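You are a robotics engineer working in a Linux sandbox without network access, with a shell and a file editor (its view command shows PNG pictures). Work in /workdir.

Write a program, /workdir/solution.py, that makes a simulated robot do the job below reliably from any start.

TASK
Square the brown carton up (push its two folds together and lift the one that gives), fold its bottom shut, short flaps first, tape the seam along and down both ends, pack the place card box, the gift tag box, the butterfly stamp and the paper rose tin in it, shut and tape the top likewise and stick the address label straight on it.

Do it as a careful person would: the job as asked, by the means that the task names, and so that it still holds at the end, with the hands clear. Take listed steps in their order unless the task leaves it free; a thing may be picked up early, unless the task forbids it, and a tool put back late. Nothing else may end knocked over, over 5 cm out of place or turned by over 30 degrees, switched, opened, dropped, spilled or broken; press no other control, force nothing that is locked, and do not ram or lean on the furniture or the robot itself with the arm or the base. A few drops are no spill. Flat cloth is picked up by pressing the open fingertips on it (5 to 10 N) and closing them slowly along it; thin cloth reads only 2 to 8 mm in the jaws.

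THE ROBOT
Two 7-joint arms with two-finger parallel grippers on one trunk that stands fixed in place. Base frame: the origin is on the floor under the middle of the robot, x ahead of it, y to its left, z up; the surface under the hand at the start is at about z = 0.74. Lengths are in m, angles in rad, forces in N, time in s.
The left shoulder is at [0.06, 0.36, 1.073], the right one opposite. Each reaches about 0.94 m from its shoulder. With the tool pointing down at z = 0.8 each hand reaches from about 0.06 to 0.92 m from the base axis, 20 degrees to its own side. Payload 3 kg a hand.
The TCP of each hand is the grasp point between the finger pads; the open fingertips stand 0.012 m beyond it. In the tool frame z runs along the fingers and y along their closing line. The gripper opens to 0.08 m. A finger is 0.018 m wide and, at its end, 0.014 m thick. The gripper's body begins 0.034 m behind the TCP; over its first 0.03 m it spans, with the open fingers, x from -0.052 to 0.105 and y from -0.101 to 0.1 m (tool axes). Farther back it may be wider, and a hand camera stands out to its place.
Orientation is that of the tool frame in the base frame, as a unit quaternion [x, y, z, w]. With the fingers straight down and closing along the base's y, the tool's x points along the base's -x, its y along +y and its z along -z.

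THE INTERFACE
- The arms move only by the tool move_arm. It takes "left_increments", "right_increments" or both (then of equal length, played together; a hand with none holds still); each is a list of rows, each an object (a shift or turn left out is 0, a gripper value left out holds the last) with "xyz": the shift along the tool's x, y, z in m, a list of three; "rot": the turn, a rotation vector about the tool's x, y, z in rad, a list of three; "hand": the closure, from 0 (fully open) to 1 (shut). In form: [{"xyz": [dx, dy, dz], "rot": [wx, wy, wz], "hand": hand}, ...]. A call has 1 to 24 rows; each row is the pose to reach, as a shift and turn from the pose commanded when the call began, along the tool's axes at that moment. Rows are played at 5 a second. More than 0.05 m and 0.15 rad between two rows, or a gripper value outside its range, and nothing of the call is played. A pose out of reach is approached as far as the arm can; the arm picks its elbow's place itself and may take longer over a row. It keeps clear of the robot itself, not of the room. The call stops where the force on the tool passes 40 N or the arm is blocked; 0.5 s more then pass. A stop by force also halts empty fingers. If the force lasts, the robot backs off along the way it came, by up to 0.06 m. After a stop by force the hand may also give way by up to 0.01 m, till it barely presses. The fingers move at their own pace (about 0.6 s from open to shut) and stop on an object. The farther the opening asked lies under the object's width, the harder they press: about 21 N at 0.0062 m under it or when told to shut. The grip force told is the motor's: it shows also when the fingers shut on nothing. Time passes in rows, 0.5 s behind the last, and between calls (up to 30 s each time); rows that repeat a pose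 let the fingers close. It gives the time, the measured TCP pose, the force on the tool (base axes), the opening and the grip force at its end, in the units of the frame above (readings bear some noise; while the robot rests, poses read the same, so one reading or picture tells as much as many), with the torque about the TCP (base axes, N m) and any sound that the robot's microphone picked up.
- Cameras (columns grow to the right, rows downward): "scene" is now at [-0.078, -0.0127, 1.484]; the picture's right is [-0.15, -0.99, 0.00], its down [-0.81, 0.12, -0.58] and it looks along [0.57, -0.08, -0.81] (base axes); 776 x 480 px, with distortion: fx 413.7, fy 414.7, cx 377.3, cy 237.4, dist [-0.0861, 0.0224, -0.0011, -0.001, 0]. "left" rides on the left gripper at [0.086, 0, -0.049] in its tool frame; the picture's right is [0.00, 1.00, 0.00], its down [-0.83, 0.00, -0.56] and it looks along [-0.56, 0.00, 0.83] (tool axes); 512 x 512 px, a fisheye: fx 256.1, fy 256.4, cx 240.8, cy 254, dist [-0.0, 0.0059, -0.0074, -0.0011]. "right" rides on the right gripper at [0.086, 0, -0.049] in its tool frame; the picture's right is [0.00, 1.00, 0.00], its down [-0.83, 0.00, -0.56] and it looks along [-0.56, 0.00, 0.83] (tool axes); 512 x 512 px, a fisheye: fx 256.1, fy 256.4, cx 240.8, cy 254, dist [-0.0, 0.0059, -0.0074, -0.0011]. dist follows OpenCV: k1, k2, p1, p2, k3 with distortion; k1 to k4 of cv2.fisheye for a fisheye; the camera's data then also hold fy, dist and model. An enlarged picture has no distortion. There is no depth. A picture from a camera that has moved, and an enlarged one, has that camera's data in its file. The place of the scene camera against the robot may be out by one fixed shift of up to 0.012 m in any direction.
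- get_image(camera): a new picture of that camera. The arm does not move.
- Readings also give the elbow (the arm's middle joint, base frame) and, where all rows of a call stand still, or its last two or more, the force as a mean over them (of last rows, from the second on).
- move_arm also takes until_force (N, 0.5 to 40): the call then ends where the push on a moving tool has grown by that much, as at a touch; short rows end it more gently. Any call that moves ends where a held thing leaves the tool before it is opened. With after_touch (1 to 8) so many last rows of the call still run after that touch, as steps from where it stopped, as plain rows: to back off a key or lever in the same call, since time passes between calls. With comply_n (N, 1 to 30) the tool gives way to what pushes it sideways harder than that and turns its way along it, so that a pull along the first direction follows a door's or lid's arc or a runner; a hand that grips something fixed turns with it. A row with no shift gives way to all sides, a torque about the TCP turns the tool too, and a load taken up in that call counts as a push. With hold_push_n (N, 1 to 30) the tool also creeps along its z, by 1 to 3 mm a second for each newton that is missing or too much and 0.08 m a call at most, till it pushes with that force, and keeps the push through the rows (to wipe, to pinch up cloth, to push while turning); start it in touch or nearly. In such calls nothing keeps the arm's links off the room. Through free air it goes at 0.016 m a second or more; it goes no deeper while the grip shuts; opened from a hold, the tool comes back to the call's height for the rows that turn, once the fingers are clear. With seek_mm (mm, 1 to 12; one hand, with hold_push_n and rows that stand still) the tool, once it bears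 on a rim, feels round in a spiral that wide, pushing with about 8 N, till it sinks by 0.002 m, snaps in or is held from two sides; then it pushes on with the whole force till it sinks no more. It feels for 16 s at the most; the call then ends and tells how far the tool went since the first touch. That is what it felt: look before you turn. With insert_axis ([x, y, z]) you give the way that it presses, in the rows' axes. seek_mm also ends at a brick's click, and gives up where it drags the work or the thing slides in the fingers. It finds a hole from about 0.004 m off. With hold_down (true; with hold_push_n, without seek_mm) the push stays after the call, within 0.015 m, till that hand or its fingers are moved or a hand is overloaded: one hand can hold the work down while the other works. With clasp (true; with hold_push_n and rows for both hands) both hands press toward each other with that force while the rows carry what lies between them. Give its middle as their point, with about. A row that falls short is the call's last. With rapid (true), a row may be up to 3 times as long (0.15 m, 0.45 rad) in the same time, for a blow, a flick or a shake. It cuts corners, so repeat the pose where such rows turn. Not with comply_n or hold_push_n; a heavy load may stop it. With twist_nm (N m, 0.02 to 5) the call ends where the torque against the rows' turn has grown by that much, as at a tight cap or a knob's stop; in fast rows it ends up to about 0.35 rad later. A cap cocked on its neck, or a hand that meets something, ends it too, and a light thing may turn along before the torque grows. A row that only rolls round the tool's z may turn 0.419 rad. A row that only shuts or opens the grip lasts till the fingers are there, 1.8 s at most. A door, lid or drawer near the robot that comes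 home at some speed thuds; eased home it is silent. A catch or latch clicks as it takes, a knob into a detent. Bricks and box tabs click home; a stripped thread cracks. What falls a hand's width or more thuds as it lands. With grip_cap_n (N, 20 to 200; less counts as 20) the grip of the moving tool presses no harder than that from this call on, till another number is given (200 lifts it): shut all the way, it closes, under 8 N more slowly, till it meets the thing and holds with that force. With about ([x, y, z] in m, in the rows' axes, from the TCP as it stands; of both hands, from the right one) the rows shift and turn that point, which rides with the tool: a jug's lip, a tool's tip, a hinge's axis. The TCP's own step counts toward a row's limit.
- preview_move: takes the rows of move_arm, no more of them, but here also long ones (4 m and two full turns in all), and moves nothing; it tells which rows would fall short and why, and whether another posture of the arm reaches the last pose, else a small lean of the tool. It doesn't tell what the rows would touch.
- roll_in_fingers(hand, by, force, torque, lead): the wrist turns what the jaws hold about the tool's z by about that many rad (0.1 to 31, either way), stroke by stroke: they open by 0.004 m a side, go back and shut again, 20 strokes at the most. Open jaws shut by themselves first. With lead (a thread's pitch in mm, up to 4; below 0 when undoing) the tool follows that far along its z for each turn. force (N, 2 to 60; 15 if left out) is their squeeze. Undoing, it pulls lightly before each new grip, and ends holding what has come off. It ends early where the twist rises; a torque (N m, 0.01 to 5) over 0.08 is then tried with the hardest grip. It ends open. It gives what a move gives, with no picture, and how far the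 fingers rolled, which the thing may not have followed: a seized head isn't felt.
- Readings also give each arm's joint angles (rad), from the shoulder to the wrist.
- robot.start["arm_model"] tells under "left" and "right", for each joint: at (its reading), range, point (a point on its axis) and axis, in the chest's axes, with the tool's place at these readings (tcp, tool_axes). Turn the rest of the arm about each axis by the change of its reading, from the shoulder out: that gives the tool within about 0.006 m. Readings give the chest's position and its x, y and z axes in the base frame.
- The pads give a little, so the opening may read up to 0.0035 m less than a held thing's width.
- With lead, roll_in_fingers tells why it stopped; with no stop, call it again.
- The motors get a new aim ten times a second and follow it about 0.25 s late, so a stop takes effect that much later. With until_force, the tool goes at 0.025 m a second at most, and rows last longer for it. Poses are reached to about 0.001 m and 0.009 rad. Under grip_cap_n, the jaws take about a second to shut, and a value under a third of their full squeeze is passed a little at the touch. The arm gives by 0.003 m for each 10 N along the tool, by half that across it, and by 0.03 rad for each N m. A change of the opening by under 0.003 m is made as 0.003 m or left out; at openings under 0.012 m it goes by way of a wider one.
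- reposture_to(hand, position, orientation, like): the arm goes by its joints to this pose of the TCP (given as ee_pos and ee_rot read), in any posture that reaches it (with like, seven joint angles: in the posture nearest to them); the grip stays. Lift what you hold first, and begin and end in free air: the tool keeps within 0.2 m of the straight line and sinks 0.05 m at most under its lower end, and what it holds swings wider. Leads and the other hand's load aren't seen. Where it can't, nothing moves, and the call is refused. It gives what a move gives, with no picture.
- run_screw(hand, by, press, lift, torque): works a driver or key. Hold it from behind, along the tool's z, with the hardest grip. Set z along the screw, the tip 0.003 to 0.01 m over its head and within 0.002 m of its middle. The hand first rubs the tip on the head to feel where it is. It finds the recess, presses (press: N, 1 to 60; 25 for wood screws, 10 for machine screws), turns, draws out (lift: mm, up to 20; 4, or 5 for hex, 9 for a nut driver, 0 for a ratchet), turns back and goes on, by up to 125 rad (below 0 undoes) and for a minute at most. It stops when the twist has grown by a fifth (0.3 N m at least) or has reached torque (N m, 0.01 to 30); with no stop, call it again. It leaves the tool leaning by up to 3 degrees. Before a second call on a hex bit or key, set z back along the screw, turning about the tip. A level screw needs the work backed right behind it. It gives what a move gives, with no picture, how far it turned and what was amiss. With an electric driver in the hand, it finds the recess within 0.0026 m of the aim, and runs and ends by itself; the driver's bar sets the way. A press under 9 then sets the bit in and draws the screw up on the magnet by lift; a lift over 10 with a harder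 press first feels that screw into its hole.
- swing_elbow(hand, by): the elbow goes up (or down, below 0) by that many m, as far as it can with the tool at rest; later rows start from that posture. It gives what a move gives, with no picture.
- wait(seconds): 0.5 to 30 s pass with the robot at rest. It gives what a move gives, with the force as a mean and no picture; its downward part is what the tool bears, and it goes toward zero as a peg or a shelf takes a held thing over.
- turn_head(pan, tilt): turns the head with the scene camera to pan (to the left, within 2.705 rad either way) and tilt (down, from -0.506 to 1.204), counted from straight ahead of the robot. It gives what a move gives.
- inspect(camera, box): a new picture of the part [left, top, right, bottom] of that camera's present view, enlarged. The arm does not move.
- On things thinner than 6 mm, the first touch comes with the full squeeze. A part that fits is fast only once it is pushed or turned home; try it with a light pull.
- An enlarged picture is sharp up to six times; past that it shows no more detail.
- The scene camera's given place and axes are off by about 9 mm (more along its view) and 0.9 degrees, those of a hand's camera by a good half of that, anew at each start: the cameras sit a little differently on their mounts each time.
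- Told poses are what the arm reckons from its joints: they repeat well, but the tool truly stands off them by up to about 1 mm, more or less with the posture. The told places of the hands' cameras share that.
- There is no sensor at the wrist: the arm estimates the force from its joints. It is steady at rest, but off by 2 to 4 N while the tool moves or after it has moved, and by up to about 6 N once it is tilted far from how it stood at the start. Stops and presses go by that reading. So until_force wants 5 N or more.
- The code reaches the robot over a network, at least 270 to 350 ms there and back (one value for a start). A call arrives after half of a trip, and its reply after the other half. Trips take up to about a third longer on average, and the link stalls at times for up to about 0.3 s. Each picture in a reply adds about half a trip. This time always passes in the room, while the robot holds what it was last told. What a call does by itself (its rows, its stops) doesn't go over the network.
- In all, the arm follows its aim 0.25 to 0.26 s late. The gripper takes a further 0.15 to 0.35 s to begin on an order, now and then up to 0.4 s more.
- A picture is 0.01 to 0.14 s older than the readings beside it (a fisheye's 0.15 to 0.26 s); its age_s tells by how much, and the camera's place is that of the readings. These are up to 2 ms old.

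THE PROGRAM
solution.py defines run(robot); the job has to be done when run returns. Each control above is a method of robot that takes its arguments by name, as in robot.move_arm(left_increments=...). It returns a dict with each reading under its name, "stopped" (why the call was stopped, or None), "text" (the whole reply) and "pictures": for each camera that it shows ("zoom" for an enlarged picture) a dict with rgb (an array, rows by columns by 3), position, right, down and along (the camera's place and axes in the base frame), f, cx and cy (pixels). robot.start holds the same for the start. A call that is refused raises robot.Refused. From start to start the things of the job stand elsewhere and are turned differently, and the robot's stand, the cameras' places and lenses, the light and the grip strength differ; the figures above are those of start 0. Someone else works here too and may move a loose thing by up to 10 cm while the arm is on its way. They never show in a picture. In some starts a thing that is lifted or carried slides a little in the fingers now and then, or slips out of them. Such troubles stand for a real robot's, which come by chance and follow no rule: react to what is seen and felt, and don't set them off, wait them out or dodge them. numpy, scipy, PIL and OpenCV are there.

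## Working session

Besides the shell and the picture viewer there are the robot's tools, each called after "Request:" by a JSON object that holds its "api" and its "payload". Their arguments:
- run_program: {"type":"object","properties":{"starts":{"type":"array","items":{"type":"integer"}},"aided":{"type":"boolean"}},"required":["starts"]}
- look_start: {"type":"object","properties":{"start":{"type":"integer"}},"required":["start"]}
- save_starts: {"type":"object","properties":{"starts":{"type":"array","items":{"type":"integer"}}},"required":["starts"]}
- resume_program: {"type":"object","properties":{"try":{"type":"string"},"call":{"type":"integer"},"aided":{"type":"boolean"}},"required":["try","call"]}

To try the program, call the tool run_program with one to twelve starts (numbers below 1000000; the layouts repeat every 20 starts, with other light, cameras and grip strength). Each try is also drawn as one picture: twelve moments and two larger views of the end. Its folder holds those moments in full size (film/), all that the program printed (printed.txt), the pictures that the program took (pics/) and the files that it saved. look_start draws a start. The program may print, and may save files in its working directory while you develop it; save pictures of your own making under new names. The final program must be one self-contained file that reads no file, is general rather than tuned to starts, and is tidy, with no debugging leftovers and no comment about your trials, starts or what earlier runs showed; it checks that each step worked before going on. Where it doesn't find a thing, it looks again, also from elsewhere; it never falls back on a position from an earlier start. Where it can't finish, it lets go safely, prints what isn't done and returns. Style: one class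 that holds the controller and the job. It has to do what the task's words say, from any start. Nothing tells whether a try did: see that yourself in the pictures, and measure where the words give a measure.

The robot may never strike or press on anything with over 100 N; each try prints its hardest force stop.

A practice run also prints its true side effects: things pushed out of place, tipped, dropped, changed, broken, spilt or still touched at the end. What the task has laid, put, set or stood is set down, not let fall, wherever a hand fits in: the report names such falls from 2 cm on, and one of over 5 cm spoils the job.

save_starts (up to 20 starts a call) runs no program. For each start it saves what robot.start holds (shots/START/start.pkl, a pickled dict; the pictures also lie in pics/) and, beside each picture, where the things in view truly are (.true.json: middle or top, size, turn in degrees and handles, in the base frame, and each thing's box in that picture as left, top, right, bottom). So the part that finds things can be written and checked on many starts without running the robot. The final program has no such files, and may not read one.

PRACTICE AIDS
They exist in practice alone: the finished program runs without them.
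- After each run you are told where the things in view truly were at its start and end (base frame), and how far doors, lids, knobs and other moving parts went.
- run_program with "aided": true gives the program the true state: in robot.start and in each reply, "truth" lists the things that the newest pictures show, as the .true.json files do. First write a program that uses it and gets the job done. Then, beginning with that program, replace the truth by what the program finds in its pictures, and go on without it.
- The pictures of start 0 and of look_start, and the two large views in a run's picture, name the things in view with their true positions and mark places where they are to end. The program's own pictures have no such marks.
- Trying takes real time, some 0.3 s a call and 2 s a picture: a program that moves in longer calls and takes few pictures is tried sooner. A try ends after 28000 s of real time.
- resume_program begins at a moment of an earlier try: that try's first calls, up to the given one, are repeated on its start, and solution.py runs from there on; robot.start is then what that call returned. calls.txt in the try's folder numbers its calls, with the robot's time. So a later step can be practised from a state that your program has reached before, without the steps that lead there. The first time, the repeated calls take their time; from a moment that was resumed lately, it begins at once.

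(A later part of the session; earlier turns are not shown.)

Request:
{"api": "run_program", "payload": {"starts": [340,341,342,343,344,345,346,347,348,349]}}

```text
start 340: the program ran to its end; ended at 1239 s after 574 calls; force stops 0; side effects: none; picture: runs/152_start340/film.png
truly, at the start (base frame, m): brown carton middle [0.365, 0.015, 0.742], turned -88.0 degrees; place card box middle [0.489, 0.374, 0.762], turned -8.0 degrees; brown carton inside top [0.32, 0.013, 0.818], turned -88.0 degrees; gift tag box middle [0.582, 0.364, 0.76], turned -8.0 degrees; butterfly stamp middle [0.471, 0.243, 0.759], turned -3.0 degrees; paper rose tin middle [0.564, 0.23, 0.762], turned -8.0 degrees; address label middle [0.44, -0.511, 0.815], turned -108.0 degrees; carton leaflet middle [0.714, -0.139, 0.873], turned -89.0 degrees; brown carton back top flap middle [0.458, -0.132, 0.751], turned to 0.0 degrees (shut 90.0, open 0.0); order board middle [0.527, 0.306, 0.743], turned -8.0 degrees; brown carton front top flap middle [0.453, 0.017, 0.742], turned to 0.0 degrees (shut 90.0, open 0.0); brown carton back wall middle [0.369, -0.135, 0.751], turned to 178.0 degrees (shut 90.0, open 0.0); brown carton left top flap middle [0.448, 0.052, 0.748], turned to 0.0 degrees (shut 90.0, open 0.0); red parcel tape gun middle [0.404, -0.316, 0.769], turned 3.0 degrees; brown carton left wall middle [0.363, 0.05, 0.748], turned to 2.0 degrees (shut 90.0, open 0.0); brown carton back bottom flap middle [0.28, -0.138, 0.751], turned to 0.0 degrees (shut 90.0, open 0.0)
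truly, at the end (base frame, m): brown carton middle [0.49, 0.011, 0.792], turned -108.0 degrees; paper rose tin middle [0.399, 0.035, 0.82], turned 154.0 degrees; address label middle [0.453, 0.021, 0.845], turned -18.0 degrees; label feeder middle [0.464, -0.519, 0.777], turned -108.0 degrees; order board middle [0.527, 0.306, 0.743], turned -8.0 degrees; red parcel tape gun middle [0.405, -0.329, 0.769], turned -4.0 degrees; carton leaflet middle [0.721, -0.136, 0.873], turned -87.0 degrees; brown carton left top flap middle [0.44, 0.101, 0.839], turned to 90.0 degrees (shut 90.0, open 0.0); brown carton left wall middle [0.451, 0.138, 0.792], turned to 87.5 degrees (shut 90.0, open 0.0)
truly, parts that move: brown carton back top flap turns from 90 (shut) to 0 (open) degrees: 0 at the start, -87.7 to 90.4 on the way, 90.1 at the end; brown carton front top flap turns from 90 (shut) to 0 (open) degrees: 0 at the start, -87.2 to 90.3 on the way, 90.3 at the end; brown carton back wall turns from 90 (shut) to 0 (open) degrees: 178 at the start, 45.4 to 178 on the way, 92.5 at the end; brown carton left top flap turns from 90 (shut) to 0 (open) degrees: 0 at the start, 0 to 164 on the way, 90 at the end; brown carton left wall turns from 90 (shut) to 0 (open) degrees: 2 at the start, 2 to 134.6 on the way, 87.5 at the end; brown carton back bottom flap turns from 90 (shut) to 0 (open) degrees: 0 at the start, 0 to 90.3 on the way, 89.9 at the end; brown carton right top flap turns from 90 (shut) to 0 (open) degrees: -0 at the start, -0 to 172 on the way, 91.8 at the end; brown carton right wall turns from 90 (shut) to 0 (open) degrees: 2 at the start, 2 to 134.6 on the way, 87.5 at the end
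The job is done.

start 341: the program ran to its end; ended at 1208 s after 570 calls; force stops 0; side effects: none; picture: runs/152_start341/film.png
truly, at the start (base frame, m): brown carton middle [0.48, 0.11, 0.742], turned -83.0 degrees; place card box middle [0.428, 0.484, 0.762], turned 32.0 degrees; brown carton inside top [0.436, 0.104, 0.818], turned -83.0 degrees; gift tag box middle [0.506, 0.536, 0.76], turned 32.0 degrees; butterfly stamp middle [0.497, 0.372, 0.759], turned 37.0 degrees; paper rose tin middle [0.577, 0.421, 0.762], turned 32.0 degrees; address label middle [0.504, -0.39, 0.815], turned -130.0 degrees; brown carton back bottom flap middle [0.411, -0.05, 0.751], turned to 0.0 degrees (shut 90.0, open 0.0); brown carton back wall middle [0.499, -0.039, 0.751], turned to 178.0 degrees (shut 90.0, open 0.0); brown carton front bottom flap middle [0.392, 0.099, 0.742], turned to 0.0 degrees (shut 90.0, open 0.0); red parcel tape gun middle [0.475, -0.22, 0.769], turned 0.0 degrees; brown carton left bottom flap middle [0.392, 0.134, 0.748], turned to 0.0 degrees (shut 90.0, open 0.0); brown carton back top flap middle [0.587, -0.028, 0.751], turned to 0.0 degrees (shut 90.0, open 0.0); order board middle [0.5, 0.456, 0.743], turned 32.0 degrees; brown carton left wall middle [0.476, 0.145, 0.748], turned to 2.0 degrees (shut 90.0, open 0.0); brown carton front top flap middle [0.568, 0.121, 0.742], turned to 0.0 degrees (shut 90.0, open 0.0)
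truly, at the end (base frame, m): brown carton middle [0.576, 0.121, 0.792], turned -108.0 degrees; paper rose tin middle [0.485, 0.145, 0.819], turned -150.0 degrees; address label middle [0.536, 0.133, 0.845], turned -18.0 degrees; label feeder middle [0.524, -0.406, 0.777], turned -130.0 degrees; brown carton left top flap middle [0.526, 0.211, 0.839], turned to 90.0 degrees (shut 90.0, open 0.0); brown carton left wall middle [0.536, 0.248, 0.792], turned to 87.4 degrees (shut 90.0, open 0.0); order board middle [0.5, 0.456, 0.743], turned 32.0 degrees; brown carton front top flap middle [0.54, 0.133, 0.843], turned to 90.3 degrees (shut 90.0, open 0.0); brown carton back top flap middle [0.464, 0.15, 0.843], turned to 90.1 degrees (shut 90.0, open 0.0); red parcel tape gun middle [0.474, -0.222, 0.769], turned -1.0 degrees; brown carton back wall middle [0.428, 0.162, 0.792], turned to 92.6 degrees (shut 90.0, open 0.0); brown carton right top flap middle [0.478, 0.072, 0.838], turned to 91.8 degrees (shut 90.0, open 0.0); brown carton front bottom flap middle [0.54, 0.133, 0.742], turned to 90.0 degrees (shut 90.0, open 0.0); brown carton back bottom flap middle [0.464, 0.15, 0.742], turned to 90.0 degrees (shut 90.0, open 0.0)
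truly, parts that move: brown carton back bottom flap turns from 90 (shut) to 0 (open) degrees: 0 at the start, 0 to 90.3 on the way, 90 at the end; brown carton back wall turns from 90 (shut) to 0 (open) degrees: 178 at the start, 45.5 to 178 on the way, 92.6 at the end; brown carton front bottom flap turns from 90 (shut) to 0 (open) degrees: 0 at the start, 0 to 90.3 on the way, 90 at the end; brown carton left bottom flap turns from 90 (shut) to 0 (open) degrees: 0 at the start, 0 to 170.1 on the way, 89.7 at the end; brown carton back top flap turns from 90 (shut) to 0 (open) degrees: 0 at the start, -87.3 to 90.4 on the way, 90.1 at the end; brown carton left wall turns from 90 (shut) to 0 (open) degrees: 2 at the start, 2 to 134.5 on the way, 87.4 at the end; brown carton front top flap turns from 90 (shut) to 0 (open) degrees: 0 at the start, -86.7 to 90.3 on the way, 90.3 at the end; brown carton left top flap turns from 90 (shut) to 0 (open) degrees: 0 at the start, 0 to 166.1 on the way, 90 at the end
The job is done.

start 342: the program ran to its end; ended at 1217 s after 549 calls; force stops 0; side effects: none; picture: runs/152_start342/film.png
truly, at the start (base frame, m): brown carton middle [0.574, 0.091, 0.742], turned -74.0 degrees; place card box middle [0.564, 0.462, 0.762], turned -24.0 degrees; brown carton inside top [0.531, 0.079, 0.818], turned -74.0 degrees; gift tag box middle [0.651, 0.426, 0.76], turned -24.0 degrees; butterfly stamp middle [0.511, 0.341, 0.759], turned -19.0 degrees; paper rose tin middle [0.597, 0.303, 0.762], turned -24.0 degrees; address label middle [0.543, -0.468, 0.815], turned -89.0 degrees; brown carton back bottom flap middle [0.53, -0.078, 0.751], turned to 0.0 degrees (shut 90.0, open 0.0); brown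 carton back wall middle [0.616, -0.053, 0.751], turned to 178.0 degrees (shut 90.0, open 0.0); brown carton front bottom flap middle [0.489, 0.066, 0.742], turned to 0.0 degrees (shut 90.0, open 0.0); order board middle [0.582, 0.386, 0.743], turned -24.0 degrees; brown carton left bottom flap middle [0.483, 0.101, 0.748], turned to 0.0 degrees (shut 90.0, open 0.0); brown carton left wall middle [0.565, 0.125, 0.748], turned to 2.0 degrees (shut 90.0, open 0.0); brown carton back top flap middle [0.701, -0.029, 0.751], turned to 0.0 degrees (shut 90.0, open 0.0); brown carton front top flap middle [0.66, 0.115, 0.742], turned to 0.0 degrees (shut 90.0, open 0.0); brown carton left top flap middle [0.646, 0.148, 0.748], turned to 0.0 degrees (shut 90.0, open 0.0)
truly, at the end (base frame, m): brown carton middle [0.621, 0.065, 0.792], turned -108.0 degrees; paper rose tin middle [0.532, 0.087, 0.82], turned 106.0 degrees; address label middle [0.584, 0.078, 0.845], turned -18.0 degrees; label feeder middle [0.569, -0.467, 0.777], turned -89.0 degrees; order board middle [0.582, 0.386, 0.743], turned -24.0 degrees; red parcel tape gun middle [0.571, -0.269, 0.769], turned 6.0 degrees; brown carton left top flap middle [0.572, 0.156, 0.839], turned to 90.0 degrees (shut 90.0, open 0.0); brown carton left wall middle [0.582, 0.192, 0.792], turned to 87.5 degrees (shut 90.0, open 0.0); brown carton back top flap middle [0.51, 0.095, 0.843], turned to 90.1 degrees (shut 90.0, open 0.0); brown carton front top flap middle [0.585, 0.077, 0.843], turned to 90.3 degrees (shut 90.0, open 0.0); brown carton back wall middle [0.474, 0.107, 0.793], turned to 92.5 degrees (shut 90.0, open 0.0)
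truly, parts that move: brown carton back bottom flap turns from 90 (shut) to 0 (open) degrees: 0 at the start, -1.5 to 90.3 on the way, 89.9 at the end; brown carton back wall turns from 90 (shut) to 0 (open) degrees: 178 at the start, 45.9 to 178 on the way, 92.5 at the end; brown carton front bottom flap turns from 90 (shut) to 0 (open) degrees: 0 at the start, -1.4 to 90.3 on the way, 90 at the end; brown carton left bottom flap turns from 90 (shut) to 0 (open) degrees: 0 at the start, 0 to 172 on the way, 89.7 at the end; brown carton left wall turns from 90 (shut) to 0 (open) degrees: 2 at the start, 2 to 134.1 on the way, 87.5 at the end; brown carton back top flap turns from 90 (shut) to 0 (open) degrees: 0 at the start, -86.4 to 90.4 on the way, 90.1 at the end; brown carton front top flap turns from 90 (shut) to 0 (open) degrees: 0 at the start, -86.4 to 90.3 on the way, 90.3 at the end; brown carton left top flap turns from 90 (shut) to 0 (open) degrees: 0 at the start, 0 to 166 on the way, 90 at the end
The job is done.

start 343: the program ran to its end; ended at 1612 s after 717 calls; force stops 0; side effects: none; picture: runs/152_start343/film.png
truly, at the start (base frame, m): brown carton middle [0.606, 0.066, 0.742], turned -86.0 degrees; place card box middle [0.649, 0.363, 0.762], turned 68.0 degrees; brown carton inside top [0.562, 0.063, 0.818], turned -86.0 degrees; gift tag box middle [0.681, 0.451, 0.76], turned 68.0 degrees; butterfly stamp middle [0.771, 0.313, 0.759], turned 73.0 degrees; paper rose tin middle [0.806, 0.401, 0.762], turned 68.0 degrees; address label middle [0.58, -0.53, 0.815], turned -54.0 degrees; brown carton back wall middle [0.616, -0.083, 0.751], turned to 178.0 degrees (shut 90.0, open 0.0); brown carton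 back top flap middle [0.705, -0.078, 0.751], turned to 0.0 degrees (shut 90.0, open 0.0); red parcel tape gun middle [0.657, -0.336, 0.769], turned 0.0 degrees; brown carton right bottom flap middle [0.534, -0.124, 0.744], turned to -0.0 degrees (shut 90.0, open 0.0); brown carton back bottom flap middle [0.528, -0.089, 0.751], turned to 0.0 degrees (shut 90.0, open 0.0); carton leaflet middle [0.912, -0.005, 0.873], turned -79.0 degrees; brown carton front top flap middle [0.695, 0.072, 0.742], turned to 0.0 degrees (shut 90.0, open 0.0); brown carton front bottom flap middle [0.518, 0.06, 0.742], turned to 0.0 degrees (shut 90.0, open 0.0); brown carton left wall middle [0.604, 0.101, 0.748], turned to 2.0 degrees (shut 90.0, open 0.0)
truly, at the end (base frame, m): brown carton middle [0.64, 0.03, 0.792], turned -108.0 degrees; paper rose tin middle [0.55, 0.053, 0.82], turned 141.0 degrees; address label middle [0.6, 0.04, 0.845], turned -18.0 degrees; label feeder middle [0.601, -0.515, 0.777], turned -54.0 degrees; red parcel tape gun middle [0.653, -0.308, 0.769], turned 0.0 degrees; order board middle [0.724, 0.383, 0.743], turned 68.0 degrees; brown carton left top flap middle [0.59, 0.12, 0.839], turned to 90.0 degrees (shut 90.0, open 0.0); brown carton left wall middle [0.601, 0.157, 0.792], turned to 87.5 degrees (shut 90.0, open 0.0); brown carton back top flap middle [0.528, 0.059, 0.843], turned to 89.7 degrees (shut 90.0, open 0.0); brown carton front top flap middle [0.604, 0.041, 0.843], turned to 90.3 degrees (shut 90.0, open 0.0)
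truly, parts that move: brown carton back wall turns from 90 (shut) to 0 (open) degrees: 178 at the start, 45.6 to 178 on the way, 92.5 at the end; brown carton back top flap turns from 90 (shut) to 0 (open) degrees: 0 at the start, -85.8 to 90.3 on the way, 89.7 at the end; brown carton right bottom flap turns from 90 (shut) to 0 (open) degrees: -0 at the start, -0 to 165.7 on the way, 89.7 at the end; brown carton back bottom flap turns from 90 (shut) to 0 (open) degrees: 0 at the start, -0.7 to 90.3 on the way, 89.9 at the end; brown carton front top flap turns from 90 (shut) to 0 (open) degrees: 0 at the start, -86.8 to 90.3 on the way, 90.3 at the end; brown carton front bottom flap turns from 90 (shut) to 0 (open) degrees: 0 at the start, -0.3 to 90.3 on the way, 90 at the end; brown carton left wall turns from 90 (shut) to 0 (open) degrees: 2 at the start, 2 to 134.4 on the way, 87.5 at the end; brown carton right wall turns from 90 (shut) to 0 (open) degrees: 2 at the start, 2 to 89.7 on the way, 87.5 at the end
Trouble: the paper rose tin slipped out of the left hand.
Trouble: the label does not stay on the carton.
Trouble: the label does not stay on the carton.
Trouble: the label does not stay on the carton.
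Not done: stick the label on.

start 344: the program ran to its end; ended at 1190 s after 526 calls; force stops 0; side effects: none; picture: runs/152_start344/film.png
truly, at the start (base frame, m): brown carton middle [0.508, 0.091, 0.742], turned -71.0 degrees; place card box middle [0.56, 0.461, 0.762], turned 29.0 degrees; brown carton inside top [0.465, 0.077, 0.818], turned -71.0 degrees; gift tag box middle [0.641, 0.509, 0.76], turned 29.0 degrees; butterfly stamp middle [0.623, 0.346, 0.759], turned 34.0 degrees; paper rose tin middle [0.706, 0.391, 0.762], turned 29.0 degrees; address label middle [0.627, -0.475, 0.815], turned -59.0 degrees; order board middle [0.631, 0.43, 0.743], turned 29.0 degrees; brown carton back bottom flap middle [0.472, -0.079, 0.751], turned to 0.0 degrees (shut 90.0, open 0.0); brown carton front bottom flap middle [0.424, 0.063, 0.742], turned to 0.0 degrees (shut 90.0, open 0.0); brown carton left bottom flap middle [0.416, 0.097, 0.748], turned to 0.0 degrees (shut 90.0, open 0.0); brown carton back wall middle [0.556, -0.05, 0.751], turned to 178.0 degrees (shut 90.0, open 0.0); brown carton left wall middle [0.496, 0.125, 0.748], turned to 2.0 degrees (shut 90.0, open 0.0); brown carton left top flap middle [0.577, 0.152, 0.748], turned to 0.0 degrees (shut 90.0, open 0.0); brown carton back top flap middle [0.64, -0.022, 0.751], turned to 0.0 degrees (shut 90.0, open 0.0); brown carton front top flap middle [0.592, 0.12, 0.742], turned to 0.0 degrees (shut 90.0, open 0.0)
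truly, at the end (base frame, m): brown carton middle [0.595, 0.082, 0.792], turned -107.0 degrees; paper rose tin middle [0.506, 0.104, 0.82], turned -153.0 degrees; address label middle [0.556, 0.092, 0.845], turned -16.0 degrees; label feeder middle [0.649, -0.462, 0.777], turned -59.0 degrees; red parcel tape gun middle [0.585, -0.288, 0.769], turned 2.0 degrees; brown carton left top flap middle [0.543, 0.171, 0.839], turned to 90.0 degrees (shut 90.0, open 0.0); order board middle [0.631, 0.43, 0.743], turned 29.0 degrees; brown carton left wall middle [0.553, 0.208, 0.792], turned to 87.5 degrees (shut 90.0, open 0.0); brown carton front top flap middle [0.559, 0.093, 0.843], turned to 90.3 degrees (shut 90.0, open 0.0); brown carton back top flap middle [0.483, 0.109, 0.843], turned to 90.1 degrees (shut 90.0, open 0.0); brown carton back wall middle [0.446, 0.12, 0.793], turned to 92.5 degrees (shut 90.0, open 0.0)
truly, parts that move: brown carton back bottom flap turns from 90 (shut) to 0 (open) degrees: 0 at the start, 0 to 90.3 on the way, 89.9 at the end; brown carton front bottom flap turns from 90 (shut) to 0 (open) degrees: 0 at the start, 0 to 90.3 on the way, 90 at the end; brown carton left bottom flap turns from 90 (shut) to 0 (open) degrees: 0 at the start, 0 to 169.2 on the way, 89.7 at the end; brown carton back wall turns from 90 (shut) to 0 (open) degrees: 178 at the start, 45.5 to 178 on the way, 92.5 at the end; brown carton left wall turns from 90 (shut) to 0 (open) degrees: 2 at the start, 2 to 134.5 on the way, 87.5 at the end; brown carton left top flap turns from 90 (shut) to 0 (open) degrees: 0 at the start, 0 to 165 on the way, 90 at the end; brown carton back top flap turns from 90 (shut) to 0 (open) degrees: 0 at the start, -86.7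 to 90.4 on the way, 90.1 at the end; brown carton front top flap turns from 90 (shut) to 0 (open) degrees: 0 at the start, -86.9 to 90.3 on the way, 90.3 at the end
The job is done.

start 345: the program ran to its end; ended at 1407 s after 630 calls; force stops 1, the hardest at 40 N; side effects: none; picture: runs/152_start345/film.png
truly, at the start (base frame, m): place card box middle [0.544, 0.445, 0.762], turned -170.0 degrees; brown carton inside top [0.449, 0.227, 0.818], turned -97.0 degrees; gift tag box middle [0.452, 0.427, 0.76], turned -170.0 degrees; butterfly stamp middle [0.522, 0.576, 0.759], turned -165.0 degrees; paper rose tin middle [0.429, 0.56, 0.762], turned -170.0 degrees; address label middle [0.433, -0.347, 0.815], turned -128.0 degrees; brown carton back top flap middle [0.564, 0.062, 0.751], turned to 0.0 degrees (shut 90.0, open 0.0); brown carton back wall middle [0.476, 0.073, 0.751], turned to 178.0 degrees (shut 90.0, open 0.0); red parcel tape gun middle [0.504, -0.174, 0.769], turned 10.0 degrees; order board middle [0.488, 0.499, 0.743], turned -170.0 degrees; brown carton left bottom flap middle [0.413, 0.266, 0.748], turned to 0.0 degrees (shut 90.0, open 0.0); carton leaflet middle [0.797, 0.157, 0.873], turned -86.0 degrees; brown carton back bottom flap middle [0.387, 0.083, 0.751], turned to 0.0 degrees (shut 90.0, open 0.0); brown carton front bottom flap middle [0.405, 0.232, 0.742], turned to 0.0 degrees (shut 90.0, open 0.0); brown carton front top flap middle [0.582, 0.211, 0.742], turned to 0.0 degrees (shut 90.0, open 0.0); brown carton left wall middle [0.498, 0.256, 0.748], turned to 2.0 degrees (shut 90.0, open 0.0)
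truly, at the end (base frame, m): brown carton middle [0.561, 0.142, 0.792], turned -109.0 degrees; address label middle [0.518, 0.146, 0.845], turned 162.0 degrees; brown carton left top flap middle [0.512, 0.233, 0.839], turned to 89.9 degrees (shut 90.0, open 0.0); brown carton left wall middle [0.523, 0.269, 0.792], turned to 87.5 degrees (shut 90.0, open 0.0); label feeder middle [0.454, -0.363, 0.777], turned -128.0 degrees; brown carton front top flap middle [0.525, 0.154, 0.843], turned to 90.2 degrees (shut 90.0, open 0.0); brown carton back top flap middle [0.449, 0.173, 0.843], turned to 90.1 degrees (shut 90.0, open 0.0); order board middle [0.487, 0.499, 0.743], turned -170.0 degrees; red parcel tape gun middle [0.499, -0.167, 0.769], turned 14.0 degrees; brown carton back wall middle [0.413, 0.185, 0.792], turned to 92.5 degrees (shut 90.0, open 0.0); carton leaflet middle [0.828, 0.177, 0.873], turned -78.0 degrees; brown carton right top flap middle [0.462, 0.094, 0.838], turned to 91.0 degrees (shut 90.0, open 0.0); tea towel middle [0.745, -0.636, 0.756], its own corners [[0.72, -0.563, 0.741], [0.617, -0.659, 0.741], [0.862, -0.689, 0.744], [0.793, -0.521, 0.742]], 28% lying open
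truly, parts that move: brown carton back top flap turns from 90 (shut) to 0 (open) degrees: 0 at the start, -86.4 to 90.3 on the way, 90.1 at the end; brown carton back wall turns from 90 (shut) to 0 (open) degrees: 178 at the start, 45.1 to 178 on the way, 92.5 at the end; brown carton left bottom flap turns from 90 (shut) to 0 (open) degrees: 0 at the start, 0 to 171 on the way, 89.7 at the end; brown carton back bottom flap turns from 90 (shut) to 0 (open) degrees: 0 at the start, 0 to 90.3 on the way, 90 at the end; brown carton front bottom flap turns from 90 (shut) to 0 (open) degrees: 0 at the start, 0 to 90.4 on the way, 90 at the end; brown carton front top flap turns from 90 (shut) to 0 (open) degrees: 0 at the start, -87.4 to 90.3 on the way, 90.2 at the end; brown carton left wall turns from 90 (shut) to 0 (open) degrees: 2 at the start, 2 to 134.9 on the way, 87.5 at the end; brown carton left top flap turns from 90 (shut) to 0 (open) degrees: 0 at the start, 0 to 167 on the way, 89.9 at the end
Trouble: the gun slipped out of the right hand.
Trouble: stopped in row 4 (right hand): the force on the tool passed its limit at 40 N (the readings are from after the stop); the commanded pose is now the measured one.
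The job is done.

start 346: the program ran to its end; ended at 1198 s after 553 calls; force stops 0; side effects: none; picture: runs/152_start346/film.png
truly, at the start (base frame, m): brown carton middle [0.59, 0.061, 0.742], turned -88.0 degrees; place card box middle [0.641, 0.423, 0.762], turned -14.0 degrees; brown carton inside top [0.545, 0.06, 0.818], turned -88.0 degrees; gift tag box middle [0.733, 0.404, 0.76], turned -14.0 degrees; butterfly stamp middle [0.61, 0.295, 0.759], turned -9.0 degrees; paper rose tin middle [0.701, 0.272, 0.762], turned -14.0 degrees; address label middle [0.587, -0.505, 0.815], turned -124.0 degrees; brown carton back bottom flap middle [0.505, -0.091, 0.751], turned to 0.0 degrees (shut 90.0, open 0.0); brown carton back wall middle [0.594, -0.088, 0.751], turned to 178.0 degrees (shut 90.0, open 0.0); brown carton back top flap middle [0.683, -0.086, 0.751], turned to 0.0 degrees (shut 90.0, open 0.0); brown carton front bottom flap middle [0.501, 0.059, 0.742], turned to 0.0 degrees (shut 90.0, open 0.0); brown carton left bottom flap middle [0.504, 0.094, 0.748], turned to 0.0 degrees (shut 90.0, open 0.0); brown carton left wall middle [0.589, 0.096, 0.748], turned to 2.0 degrees (shut 90.0, open 0.0); order board middle [0.672, 0.352, 0.743], turned -14.0 degrees; brown carton front top flap middle [0.679, 0.064, 0.742], turned to 0.0 degrees (shut 90.0, open 0.0); brown carton left top flap middle [0.674, 0.099, 0.748], turned to 0.0 degrees (shut 90.0, open 0.0)
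truly, at the end (base frame, m): brown carton middle [0.637, 0.024, 0.792], turned -109.0 degrees; paper rose tin middle [0.548, 0.049, 0.819], turned 163.0 degrees; address label middle [0.595, 0.045, 0.845], turned -18.0 degrees; label feeder middle [0.608, -0.519, 0.777], turned -124.0 degrees; red parcel tape gun middle [0.604, -0.297, 0.769], turned 4.0 degrees; order board middle [0.672, 0.352, 0.743], turned -14.0 degrees; brown carton left top flap middle [0.588, 0.114, 0.839], turned to 90.0 degrees (shut 90.0, open 0.0); brown carton left wall middle [0.599, 0.151, 0.792], turned to 87.5 degrees (shut 90.0, open 0.0); brown carton back top flap middle [0.526, 0.054, 0.843], turned to 90.1 degrees (shut 90.0, open 0.0); brown carton front top flap middle [0.601, 0.036, 0.843], turned to 90.3 degrees (shut 90.0, open 0.0)
truly, parts that move: brown carton back bottom flap turns from 90 (shut) to 0 (open) degrees: 0 at the start, 0 to 90.3 on the way, 90 at the end; brown carton back wall turns from 90 (shut) to 0 (open) degrees: 178 at the start, 46 to 178 on the way, 92.5 at the end; brown carton back top flap turns from 90 (shut) to 0 (open) degrees: 0 at the start, -88 to 90.3 on the way, 90.1 at the end; brown carton front bottom flap turns from 90 (shut) to 0 (open) degrees: 0 at the start, 0 to 90.3 on the way, 90 at the end; brown carton left bottom flap turns from 90 (shut) to 0 (open) degrees: 0 at the start, 0 to 170.6 on the way, 89.7 at the end; brown carton left wall turns from 90 (shut) to 0 (open) degrees: 2 at the start, 2 to 134 on the way, 87.5 at the end; brown carton front top flap turns from 90 (shut) to 0 (open) degrees: 0 at the start, -87.5 to 90.3 on the way, 90.3 at the end; brown carton left top flap turns from 90 (shut) to 0 (open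) degrees: 0 at the start, 0 to 165.8 on the way, 90 at the end
The job is done.

start 347: the program ran to its end; ended at 1568 s after 740 calls; force stops 2, the hardest at 40 N; side effects: none; picture: runs/152_start347/film.png
truly, at the start (base frame, m): brown carton middle [0.51, 0.07, 0.742], turned -90.0 degrees; place card box middle [0.523, 0.368, 0.762], turned 101.0 degrees; brown carton inside top [0.465, 0.07, 0.818], turned -90.0 degrees; gift tag box middle [0.502, 0.46, 0.76], turned 101.0 degrees; butterfly stamp middle [0.653, 0.393, 0.759], turned 106.0 degrees; paper rose tin middle [0.635, 0.486, 0.762], turned 101.0 degrees; address label middle [0.544, -0.435, 0.815], turned -90.0 degrees; brown carton back wall middle [0.51, -0.08, 0.751], turned to 178.0 degrees (shut 90.0, open 0.0); brown carton back bottom flap middle [0.421, -0.08, 0.751], turned to 0.0 degrees (shut 90.0, open 0.0); brown carton back top flap middle [0.599, -0.08, 0.751], turned to 0.0 degrees (shut 90.0, open 0.0); brown carton front bottom flap middle [0.421, 0.07, 0.742], turned to 0.0 degrees (shut 90.0, open 0.0); brown carton left wall middle [0.51, 0.105, 0.748], turned to 2.0 degrees (shut 90.0, open 0.0); order board middle [0.575, 0.426, 0.743], turned 101.0 degrees; brown carton left bottom flap middle [0.425, 0.105, 0.748], turned to 0.0 degrees (shut 90.0, open 0.0); brown carton front top flap middle [0.599, 0.07, 0.742], turned to 0.0 degrees (shut 90.0, open 0.0); brown carton left top flap middle [0.595, 0.105, 0.748], turned to 0.0 degrees (shut 90.0, open 0.0)
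truly, at the end (base frame, m): brown carton middle [0.62, 0.1, 0.792], turned -106.0 degrees; paper rose tin middle [0.528, 0.121, 0.82], turned 121.0 degrees; address label middle [0.581, 0.115, 0.845], turned -17.0 degrees; label feeder middle [0.57, -0.435, 0.777], turned -90.0 degrees; brown carton left top flap middle [0.568, 0.189, 0.839], turned to 90.0 degrees (shut 90.0, open 0.0); brown carton left wall middle [0.577, 0.226, 0.792], turned to 87.6 degrees (shut 90.0, open 0.0); order board middle [0.575, 0.426, 0.743], turned 101.0 degrees; red parcel tape gun middle [0.558, -0.244, 0.769], turned 0.0 degrees; brown carton back top flap middle [0.508, 0.127, 0.843], turned to 90.1 degrees (shut 90.0, open 0.0); brown carton front top flap middle [0.583, 0.111, 0.843], turned to 90.3 degrees (shut 90.0, open 0.0); brown carton back wall middle [0.471, 0.138, 0.793], turned to 92.4 degrees (shut 90.0, open 0.0); brown carton right top flap middle [0.523, 0.049, 0.839], turned to 90.0 degrees (shut 90.0, open 0.0); brown carton back bottom flap middle [0.508, 0.127, 0.742], turned to 89.9 degrees (shut 90.0, open 0.0); brown carton front bottom flap middle [0.583, 0.111, 0.742], turned to 90.0 degrees (shut 90.0, open 0.0)
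truly, parts that move: brown carton back wall turns from 90 (shut) to 0 (open) degrees: 178 at the start, 45.3 to 178 on the way, 92.4 at the end; brown carton back bottom flap turns from 90 (shut) to 0 (open) degrees: 0 at the start, 0 to 90.3 on the way, 89.9 at the end; brown carton back top flap turns from 90 (shut) to 0 (open) degrees: 0 at the start, -88 to 90.3 on the way, 90.1 at the end; brown carton front bottom flap turns from 90 (shut) to 0 (open) degrees: 0 at the start, 0 to 90.3 on the way, 90 at the end; brown carton left wall turns from 90 (shut) to 0 (open) degrees: 2 at the start, 2 to 134.7 on the way, 87.6 at the end; brown carton left bottom flap turns from 90 (shut) to 0 (open) degrees: 0 at the start, 0 to 169.8 on the way, 89.7 at the end; brown carton front top flap turns from 90 (shut) to 0 (open) degrees: 0 at the start, -87.3 to 90.3 on the way, 90.3 at the end; brown carton left top flap turns from 90 (shut) to 0 (open) degrees: 0 at the start, 0 to 167.6 on the way, 90 at the end
Trouble: the gun has slipped askew in the fingers.
Trouble: the place card box slipped out of the left hand.
Trouble: the paper rose tin slipped out of the left hand.
Trouble: the paper rose tin slipped out of the left hand.
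Trouble: stopped in row 3 (right hand): the force on the tool passed its limit at 40 N (the readings are from after the stop); the commanded pose is now the measured one.
The job is done.

start 348: the program ran to its end; ended at 1195 s after 546 calls; force stops 0; side effects: none; picture: runs/152_start348/film.png
truly, at the start (base frame, m): place card box middle [0.566, 0.493, 0.762], turned -17.0 degrees; brown carton inside top [0.545, 0.115, 0.818], turned -121.0 degrees; gift tag box middle [0.657, 0.468, 0.76], turned -17.0 degrees; butterfly stamp middle [0.528, 0.367, 0.759], turned -12.0 degrees; paper rose tin middle [0.618, 0.339, 0.762], turned -17.0 degrees; address label middle [0.521, -0.468, 0.815], turned -83.0 degrees; brown carton back wall middle [0.506, -0.037, 0.751], turned to 178.0 degrees (shut 90.0, open 0.0); brown carton back bottom flap middle [0.43, 0.009, 0.751], turned to 0.0 degrees (shut 90.0, open 0.0); brown carton right bottom flap middle [0.415, -0.023, 0.744], turned to -0.0 degrees (shut 90.0, open 0.0); brown carton back top flap middle [0.583, -0.082, 0.751], turned to 0.0 degrees (shut 90.0, open 0.0); brown carton front bottom flap middle [0.507, 0.138, 0.742], turned to 0.0 degrees (shut 90.0, open 0.0); brown carton left wall middle [0.601, 0.122, 0.748], turned to 2.0 degrees (shut 90.0, open 0.0); brown carton left bottom flap middle [0.528, 0.166, 0.748], turned to 0.0 degrees (shut 90.0, open 0.0); brown carton front top flap middle [0.659, 0.047, 0.742], turned to 0.0 degrees (shut 90.0, open 0.0); order board middle [0.593, 0.42, 0.743], turned -17.0 degrees; brown carton left top flap middle [0.674, 0.079, 0.748], turned to 0.0 degrees (shut 90.0, open 0.0)
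truly, at the end (base frame, m): brown carton middle [0.594, 0.064, 0.792], turned -108.0 degrees; paper rose tin middle [0.504, 0.088, 0.819], turned 161.0 degrees; address label middle [0.557, 0.08, 0.845], turned -19.0 degrees; label feeder middle [0.546, -0.465, 0.777], turned -83.0 degrees; order board middle [0.593, 0.42, 0.743], turned -17.0 degrees; red parcel tape gun middle [0.572, -0.269, 0.769], turned 9.0 degrees; brown carton left top flap middle [0.544, 0.155, 0.839], turned to 90.0 degrees (shut 90.0, open 0.0); brown carton left wall middle [0.554, 0.191, 0.792], turned to 87.5 degrees (shut 90.0, open 0.0); brown carton front top flap middle [0.558, 0.076, 0.843], turned to 90.3 degrees (shut 90.0, open 0.0); brown carton back top flap middle [0.482, 0.094, 0.843], turned to 90.1 degrees (shut 90.0, open 0.0); brown carton back wall middle [0.446, 0.106, 0.792], turned to 92.5 degrees (shut 90.0, open 0.0)
truly, parts that move: brown carton back wall turns from 90 (shut) to 0 (open) degrees: 178 at the start, 45.7 to 178 on the way, 92.5 at the end; brown carton back bottom flap turns from 90 (shut) to 0 (open) degrees: 0 at the start, -1.5 to 90.3 on the way, 90 at the end; brown carton right bottom flap turns from 90 (shut) to 0 (open) degrees: -0 at the start, -0 to 165.3 on the way, 89.7 at the end; brown carton back top flap turns from 90 (shut) to 0 (open) degrees: 0 at the start, -86.5 to 90.4 on the way, 90.1 at the end; brown carton front bottom flap turns from 90 (shut) to 0 (open) degrees: 0 at the start, -1.5 to 90.3 on the way, 90 at the end; brown carton left wall turns from 90 (shut) to 0 (open) degrees: 2 at the start, 2 to 134.3 on the way, 87.5 at the end; brown carton left bottom flap turns from 90 (shut) to 0 (open) degrees: 0 at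 the start, 0 to 169.7 on the way, 89.7 at the end; brown carton front top flap turns from 90 (shut) to 0 (open) degrees: 0 at the start, -86.9 to 90.3 on the way, 90.3 at the end
The job is done.

start 349: the program ran to its end; ended at 1188 s after 536 calls; force stops 0; side effects: none; picture: runs/152_start349/film.png
truly, at the start (base frame, m): brown carton middle [0.539, 0.087, 0.742], turned -99.0 degrees; place card box middle [0.575, 0.316, 0.762], turned 173.0 degrees; brown carton inside top [0.495, 0.094, 0.818], turned -99.0 degrees; gift tag box middle [0.482, 0.324, 0.76], turned 173.0 degrees; butterfly stamp middle [0.591, 0.447, 0.759], turned 178.0 degrees; paper rose tin middle [0.498, 0.458, 0.762], turned 173.0 degrees; address label middle [0.521, -0.459, 0.815], turned -68.0 degrees; order board middle [0.536, 0.383, 0.743], turned 173.0 degrees; brown carton left bottom flap middle [0.461, 0.135, 0.748], turned to 0.0 degrees (shut 90.0, open 0.0); brown carton back bottom flap middle [0.427, -0.047, 0.751], turned to 0.0 degrees (shut 90.0, open 0.0); brown carton left wall middle [0.545, 0.121, 0.748], turned to 2.0 degrees (shut 90.0, open 0.0); brown carton front bottom flap middle [0.451, 0.101, 0.742], turned to 0.0 degrees (shut 90.0, open 0.0); brown carton back wall middle [0.515, -0.061, 0.751], turned to 178.0 degrees (shut 90.0, open 0.0); brown carton left top flap middle [0.629, 0.108, 0.748], turned to 0.0 degrees (shut 90.0, open 0.0); brown carton back top flap middle [0.603, -0.076, 0.751], turned to 0.0 degrees (shut 90.0, open 0.0); brown carton front top flap middle [0.627, 0.072, 0.742], turned to 0.0 degrees (shut 90.0, open 0.0)
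truly, at the end (base frame, m): brown carton middle [0.592, 0.075, 0.792], turned -108.0 degrees; brown carton inside top [0.519, 0.099, 0.748], turned -108.0 degrees; paper rose tin middle [0.502, 0.099, 0.819], turned -10.0 degrees; address label middle [0.553, 0.097, 0.845], turned -18.0 degrees; label feeder middle [0.545, -0.449, 0.777], turned -68.0 degrees; red parcel tape gun middle [0.537, -0.272, 0.769], turned 3.0 degrees; brown carton left top flap middle [0.543, 0.166, 0.839], turned to 90.0 degrees (shut 90.0, open 0.0); order board middle [0.536, 0.383, 0.743], turned 173.0 degrees; brown carton left wall middle [0.553, 0.203, 0.792], turned to 87.5 degrees (shut 90.0, open 0.0); brown carton front top flap middle [0.556, 0.087, 0.843], turned to 90.3 degrees (shut 90.0, open 0.0); brown carton back top flap middle [0.48, 0.106, 0.843], turned to 90.2 degrees (shut 90.0, open 0.0); brown carton back wall middle [0.444, 0.118, 0.792], turned to 92.5 degrees (shut 90.0, open 0.0); carton leaflet middle [0.795, 0.106, 0.873], turned -99.0 degrees
truly, parts that move: brown carton left bottom flap turns from 90 (shut) to 0 (open) degrees: 0 at the start, 0 to 168.8 on the way, 89.7 at the end; brown carton back bottom flap turns from 90 (shut) to 0 (open) degrees: 0 at the start, -1.5 to 90.3 on the way, 90 at the end; brown carton left wall turns from 90 (shut) to 0 (open) degrees: 2 at the start, 2 to 134.2 on the way, 87.5 at the end; brown carton front bottom flap turns from 90 (shut) to 0 (open) degrees: 0 at the start, -1.3 to 90.3 on the way, 90 at the end; brown carton back wall turns from 90 (shut) to 0 (open) degrees: 178 at the start, 45.8 to 178 on the way, 92.5 at the end; brown carton left top flap turns from 90 (shut) to 0 (open) degrees: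 0 at the start, 0 to 168.5 on the way, 90 at the end; brown carton back top flap turns from 90 (shut) to 0 (open) degrees: 0 at the start, -85.6 to 90.3 on the way, 90.2 at the end; brown carton front top flap turns from 90 (shut) to 0 (open) degrees: 0 at the start, -86.4 to 90.3 on the way, 90.3 at the end
The job is done.
```

```bash
cd /workdir && python3 tools/sheet.py 152 && ls runs | grep '^152' && cat src/70_label.py
```

```text
152_start340
152_start341
152_start342
152_start343
152_start344
152_start345
152_start346
152_start347
152_start348
152_start349
    # ------------------------------------------------------------------ the label

    def make_way(self, hand):
        """Takes the right hand away from the feeder if the left one is to work there."""
        if hand == 'left':
            self.move({'right': (np.array([0.7, -0.5, 1.17]), DOWN)})

    def peel_label(self):
        """Slips a finger under the label's overhanging end, pinches it and draws it off the feeder."""
        place = self.places['label']
        near = np.linalg.norm(wrist('left', placed(place, self.at_label('left', -0.054, 0))['left'])) < 0.65
        hand = 'left' if near else 'right'
        steps = [self.at_label(hand, *row) for row in (
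            (-0.054, -0.004), (-0.036, -0.004), (-0.036, 0.014), (-0.048, 0.032), (-0.048, 0.1))]
        self.make_way(hand)
        if self.sight('label', steps[0], 0.05, 0.032, course(place, steps)):
            place = self.places['label']
            self.play(place, *steps[:2], pace=0.01)
            self.held[hand] = 'label'
            self.play(place, steps[2], pace=0.003, gap=0.012)
            self.grip(hand, 0)
            self.play(place, *steps[3:], pace=0.005)
            self.rise([hand])

    def take_label(self):
        """Peels the label until it is gone from the feeder, and tells which hand has it."""
        for _ in range(4):
            if not self.held:
                self.peel_label()
            if self.held and not self.see('label', self.look('scene', self.places['label']), 0.03):
                return next(iter(self.held))
            self.held.clear()
        raise RuntimeError('the label could not be peeled off')

    def laying(self, hand):
        """The steps that set the label's free end down and then lower the rest."""
        return [self.at_label(hand, 0.059 - 0.0855 * np.cos(angle), 0.013 + 0.0855 * np.sin(angle))
                for angle in np.radians((55, 40, 25, 12, 4))]

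    def release_label(self, hand, place):
        """Opens the upper finger and draws the lower one out from under the label."""
        del self.held[hand]
        self.shift([hand], self.aim[hand][1].apply(-0.005 * Y), gap=0.01, pace=0.002, dwell=2)
        self.shift([hand], -0.03 * heading(place[3]), pace=0.002)
        self.shift([hand], 0.05 * Z - 0.02 * heading(place[3]), pace=0.02)

    def lay_label(self):
        """Lays the label on the carton. It clings to the finger, so the other hand holds it down meanwhile."""
        hand = self.take_label()
        other, place = OTHER[hand], LABEL_PLACE * (1, 1, 1, -SIDE[hand])
        for _ in range(3):
            steps = course(place, self.laying(hand))
            goal = within(self.approach('carton', steps[0], 0.02, None, course(self.places['carton'], steps)), place)
            self.play(goal, *self.laying(hand), pace=0.005)
            self.hover(goal, self.on_label(other, 0.08, 0, 38), 0.04, 0.02)
            self.play(goal, self.on_label(other, 0.037, 0.018, 38), self.on_label(other, 0.037, 0.009, 38), pace=0.008)
            self.press(other, -Z, 10, 0.015)
            self.release_label(hand, goal)
            self.play(goal, self.on_label(other, 0.045, 0.03, 38), pace=0.005)
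            self.rest()
            self.places['laid label'] = goal
            if self.see('laid label', self.look('scene', goal), 0.03):
                return
            self.grip(hand, 0)
            self.held[hand] = 'label'
        raise RuntimeError('the label does not stay on the carton')

    def smooth_label(self):
        """Presses the label on, spot by spot, and looks whether it is straight."""
        place = self.places['laid label']
        place[3], hand = place[3] % 180, 'left' if place[1] > 0 else 'right'
        self.hover(place, self.on_label(hand, 0, 0), 0.03, 0.02)
        self.play(place, self.on_label(hand, 0.014, 0.003), pace=0.01)
        level = 0.003 - self.press(hand, -Z, 9, 0.015)
        for along in (0.014, 0.043, -0.014, -0.043):
            self.play(place, *(self.on_label(hand, along, height) for height in (0.004, level, level, level, 0.004)),
                      pace=0.003)
        self.rest()
        if apart(self.find('laid label'), within(self.find('carton'), LABEL_PLACE)) > 0.02:
            raise RuntimeError('the label is not straight in its place')
```

```bash
cd /workdir && cat tools/sheet.py && ls runs/152_start343 && tail -30 runs/152_start343/printed.txt && ls runs/152_start343/pics | tail -40
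```

```text
"""sheet.py RUN : per try, the four taped halves, the packed carton and the end."""
import sys,glob,json,numpy as np
from PIL import Image, ImageDraw
runs=sorted(glob.glob('/workdir/runs/%s_*'%sys.argv[1])); W,H=212,190
def tiles(d):
    taped=[]; zooms=sorted(glob.glob(d+'/pics/*_zoom.png'))
    for f in sorted(glob.glob(d+'/pics/*_right.json')):
        j=json.load(open(f)); j=j.get('camera',j); z=j['position'][2]
        if abs(j['right'][0])>0.9 and (abs(z-1.069)<0.006 or abs(z-0.995)<0.006): taped.append(f[:-4]+'png')
    num=lambda f:int(f.split('/')[-1][:3])
    good=[f for k,f in enumerate(taped) if k and num(f)-num(taped[k-1])>25 and (k+1==len(taped) or num(taped[k+1])-num(f)>25) and k%2==1] if len(taped)==8 else None
    if good is None or len(good)!=4:
        good=[f for k,f in enumerate(taped) if k+1==len(taped) or sum(num(f)<num(z)<num(taped[k+1]) for z in zooms)>=5 and not any(num(f)<num(r)<num(taped[k+1]) for r in glob.glob(d+'/pics/*_right.png'))]
    out=[Image.open(f).convert('RGB').crop((70,40,420,354)) for f in good[:4]]
    lefts=[num(f) for f in glob.glob(d+'/pics/*_left.png') if num(f)<num(taped[-1])]
    after=[z for z in zooms if num(z)>max(lefts)]
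    for f in (after[1],zooms[-1]):
        i=Image.open(f).convert('RGB'); w,h=i.size; out.append(i.crop((w*.27,h*.27,w*.73,h*.83)))
    return out
for part in range(0,len(runs),5):
    M=Image.new('RGB',(W*6,H*len(runs[part:part+5])))
    for r,d in enumerate(runs[part:part+5]):
        for c,i in enumerate(tiles(d)): M.paste(i.resize((W,H),Image.LANCZOS),(c*W,r*H))
        ImageDraw.Draw(M).text((3,r*H+3),d.split('start')[-1],fill=(255,0,255))
    M.save('/workdir/sheet%d.png'%(part//5))
calls.txt
film
film.png
pics
printed.txt
solution.py
Trouble: the paper rose tin slipped out of the left hand.
Trouble: the label does not stay on the carton.
Trouble: the label does not stay on the carton.
Trouble: the label does not stay on the carton.
Not done: stick the label on.
583_zoom.json
583_zoom.png
600_zoom.json
600_zoom.png
603_zoom.json
603_zoom.png
620_zoom.json
620_zoom.png
623_zoom.json
623_zoom.png
639_zoom.json
639_zoom.png
645_zoom.json
645_zoom.png
647_zoom.json
647_zoom.png
664_zoom.json
664_zoom.png
667_zoom.json
667_zoom.png
683_zoom.json
683_zoom.png
686_zoom.json
686_zoom.png
702_zoom.json
702_zoom.png
708_zoom.json
708_zoom.png
710_zoom.json
710_zoom.png
728_zoom.json
728_zoom.png
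731_zoom.json
731_zoom.png
748_zoom.json
748_zoom.png
751_zoom.json
751_zoom.png
767_zoom.json
767_zoom.png
```

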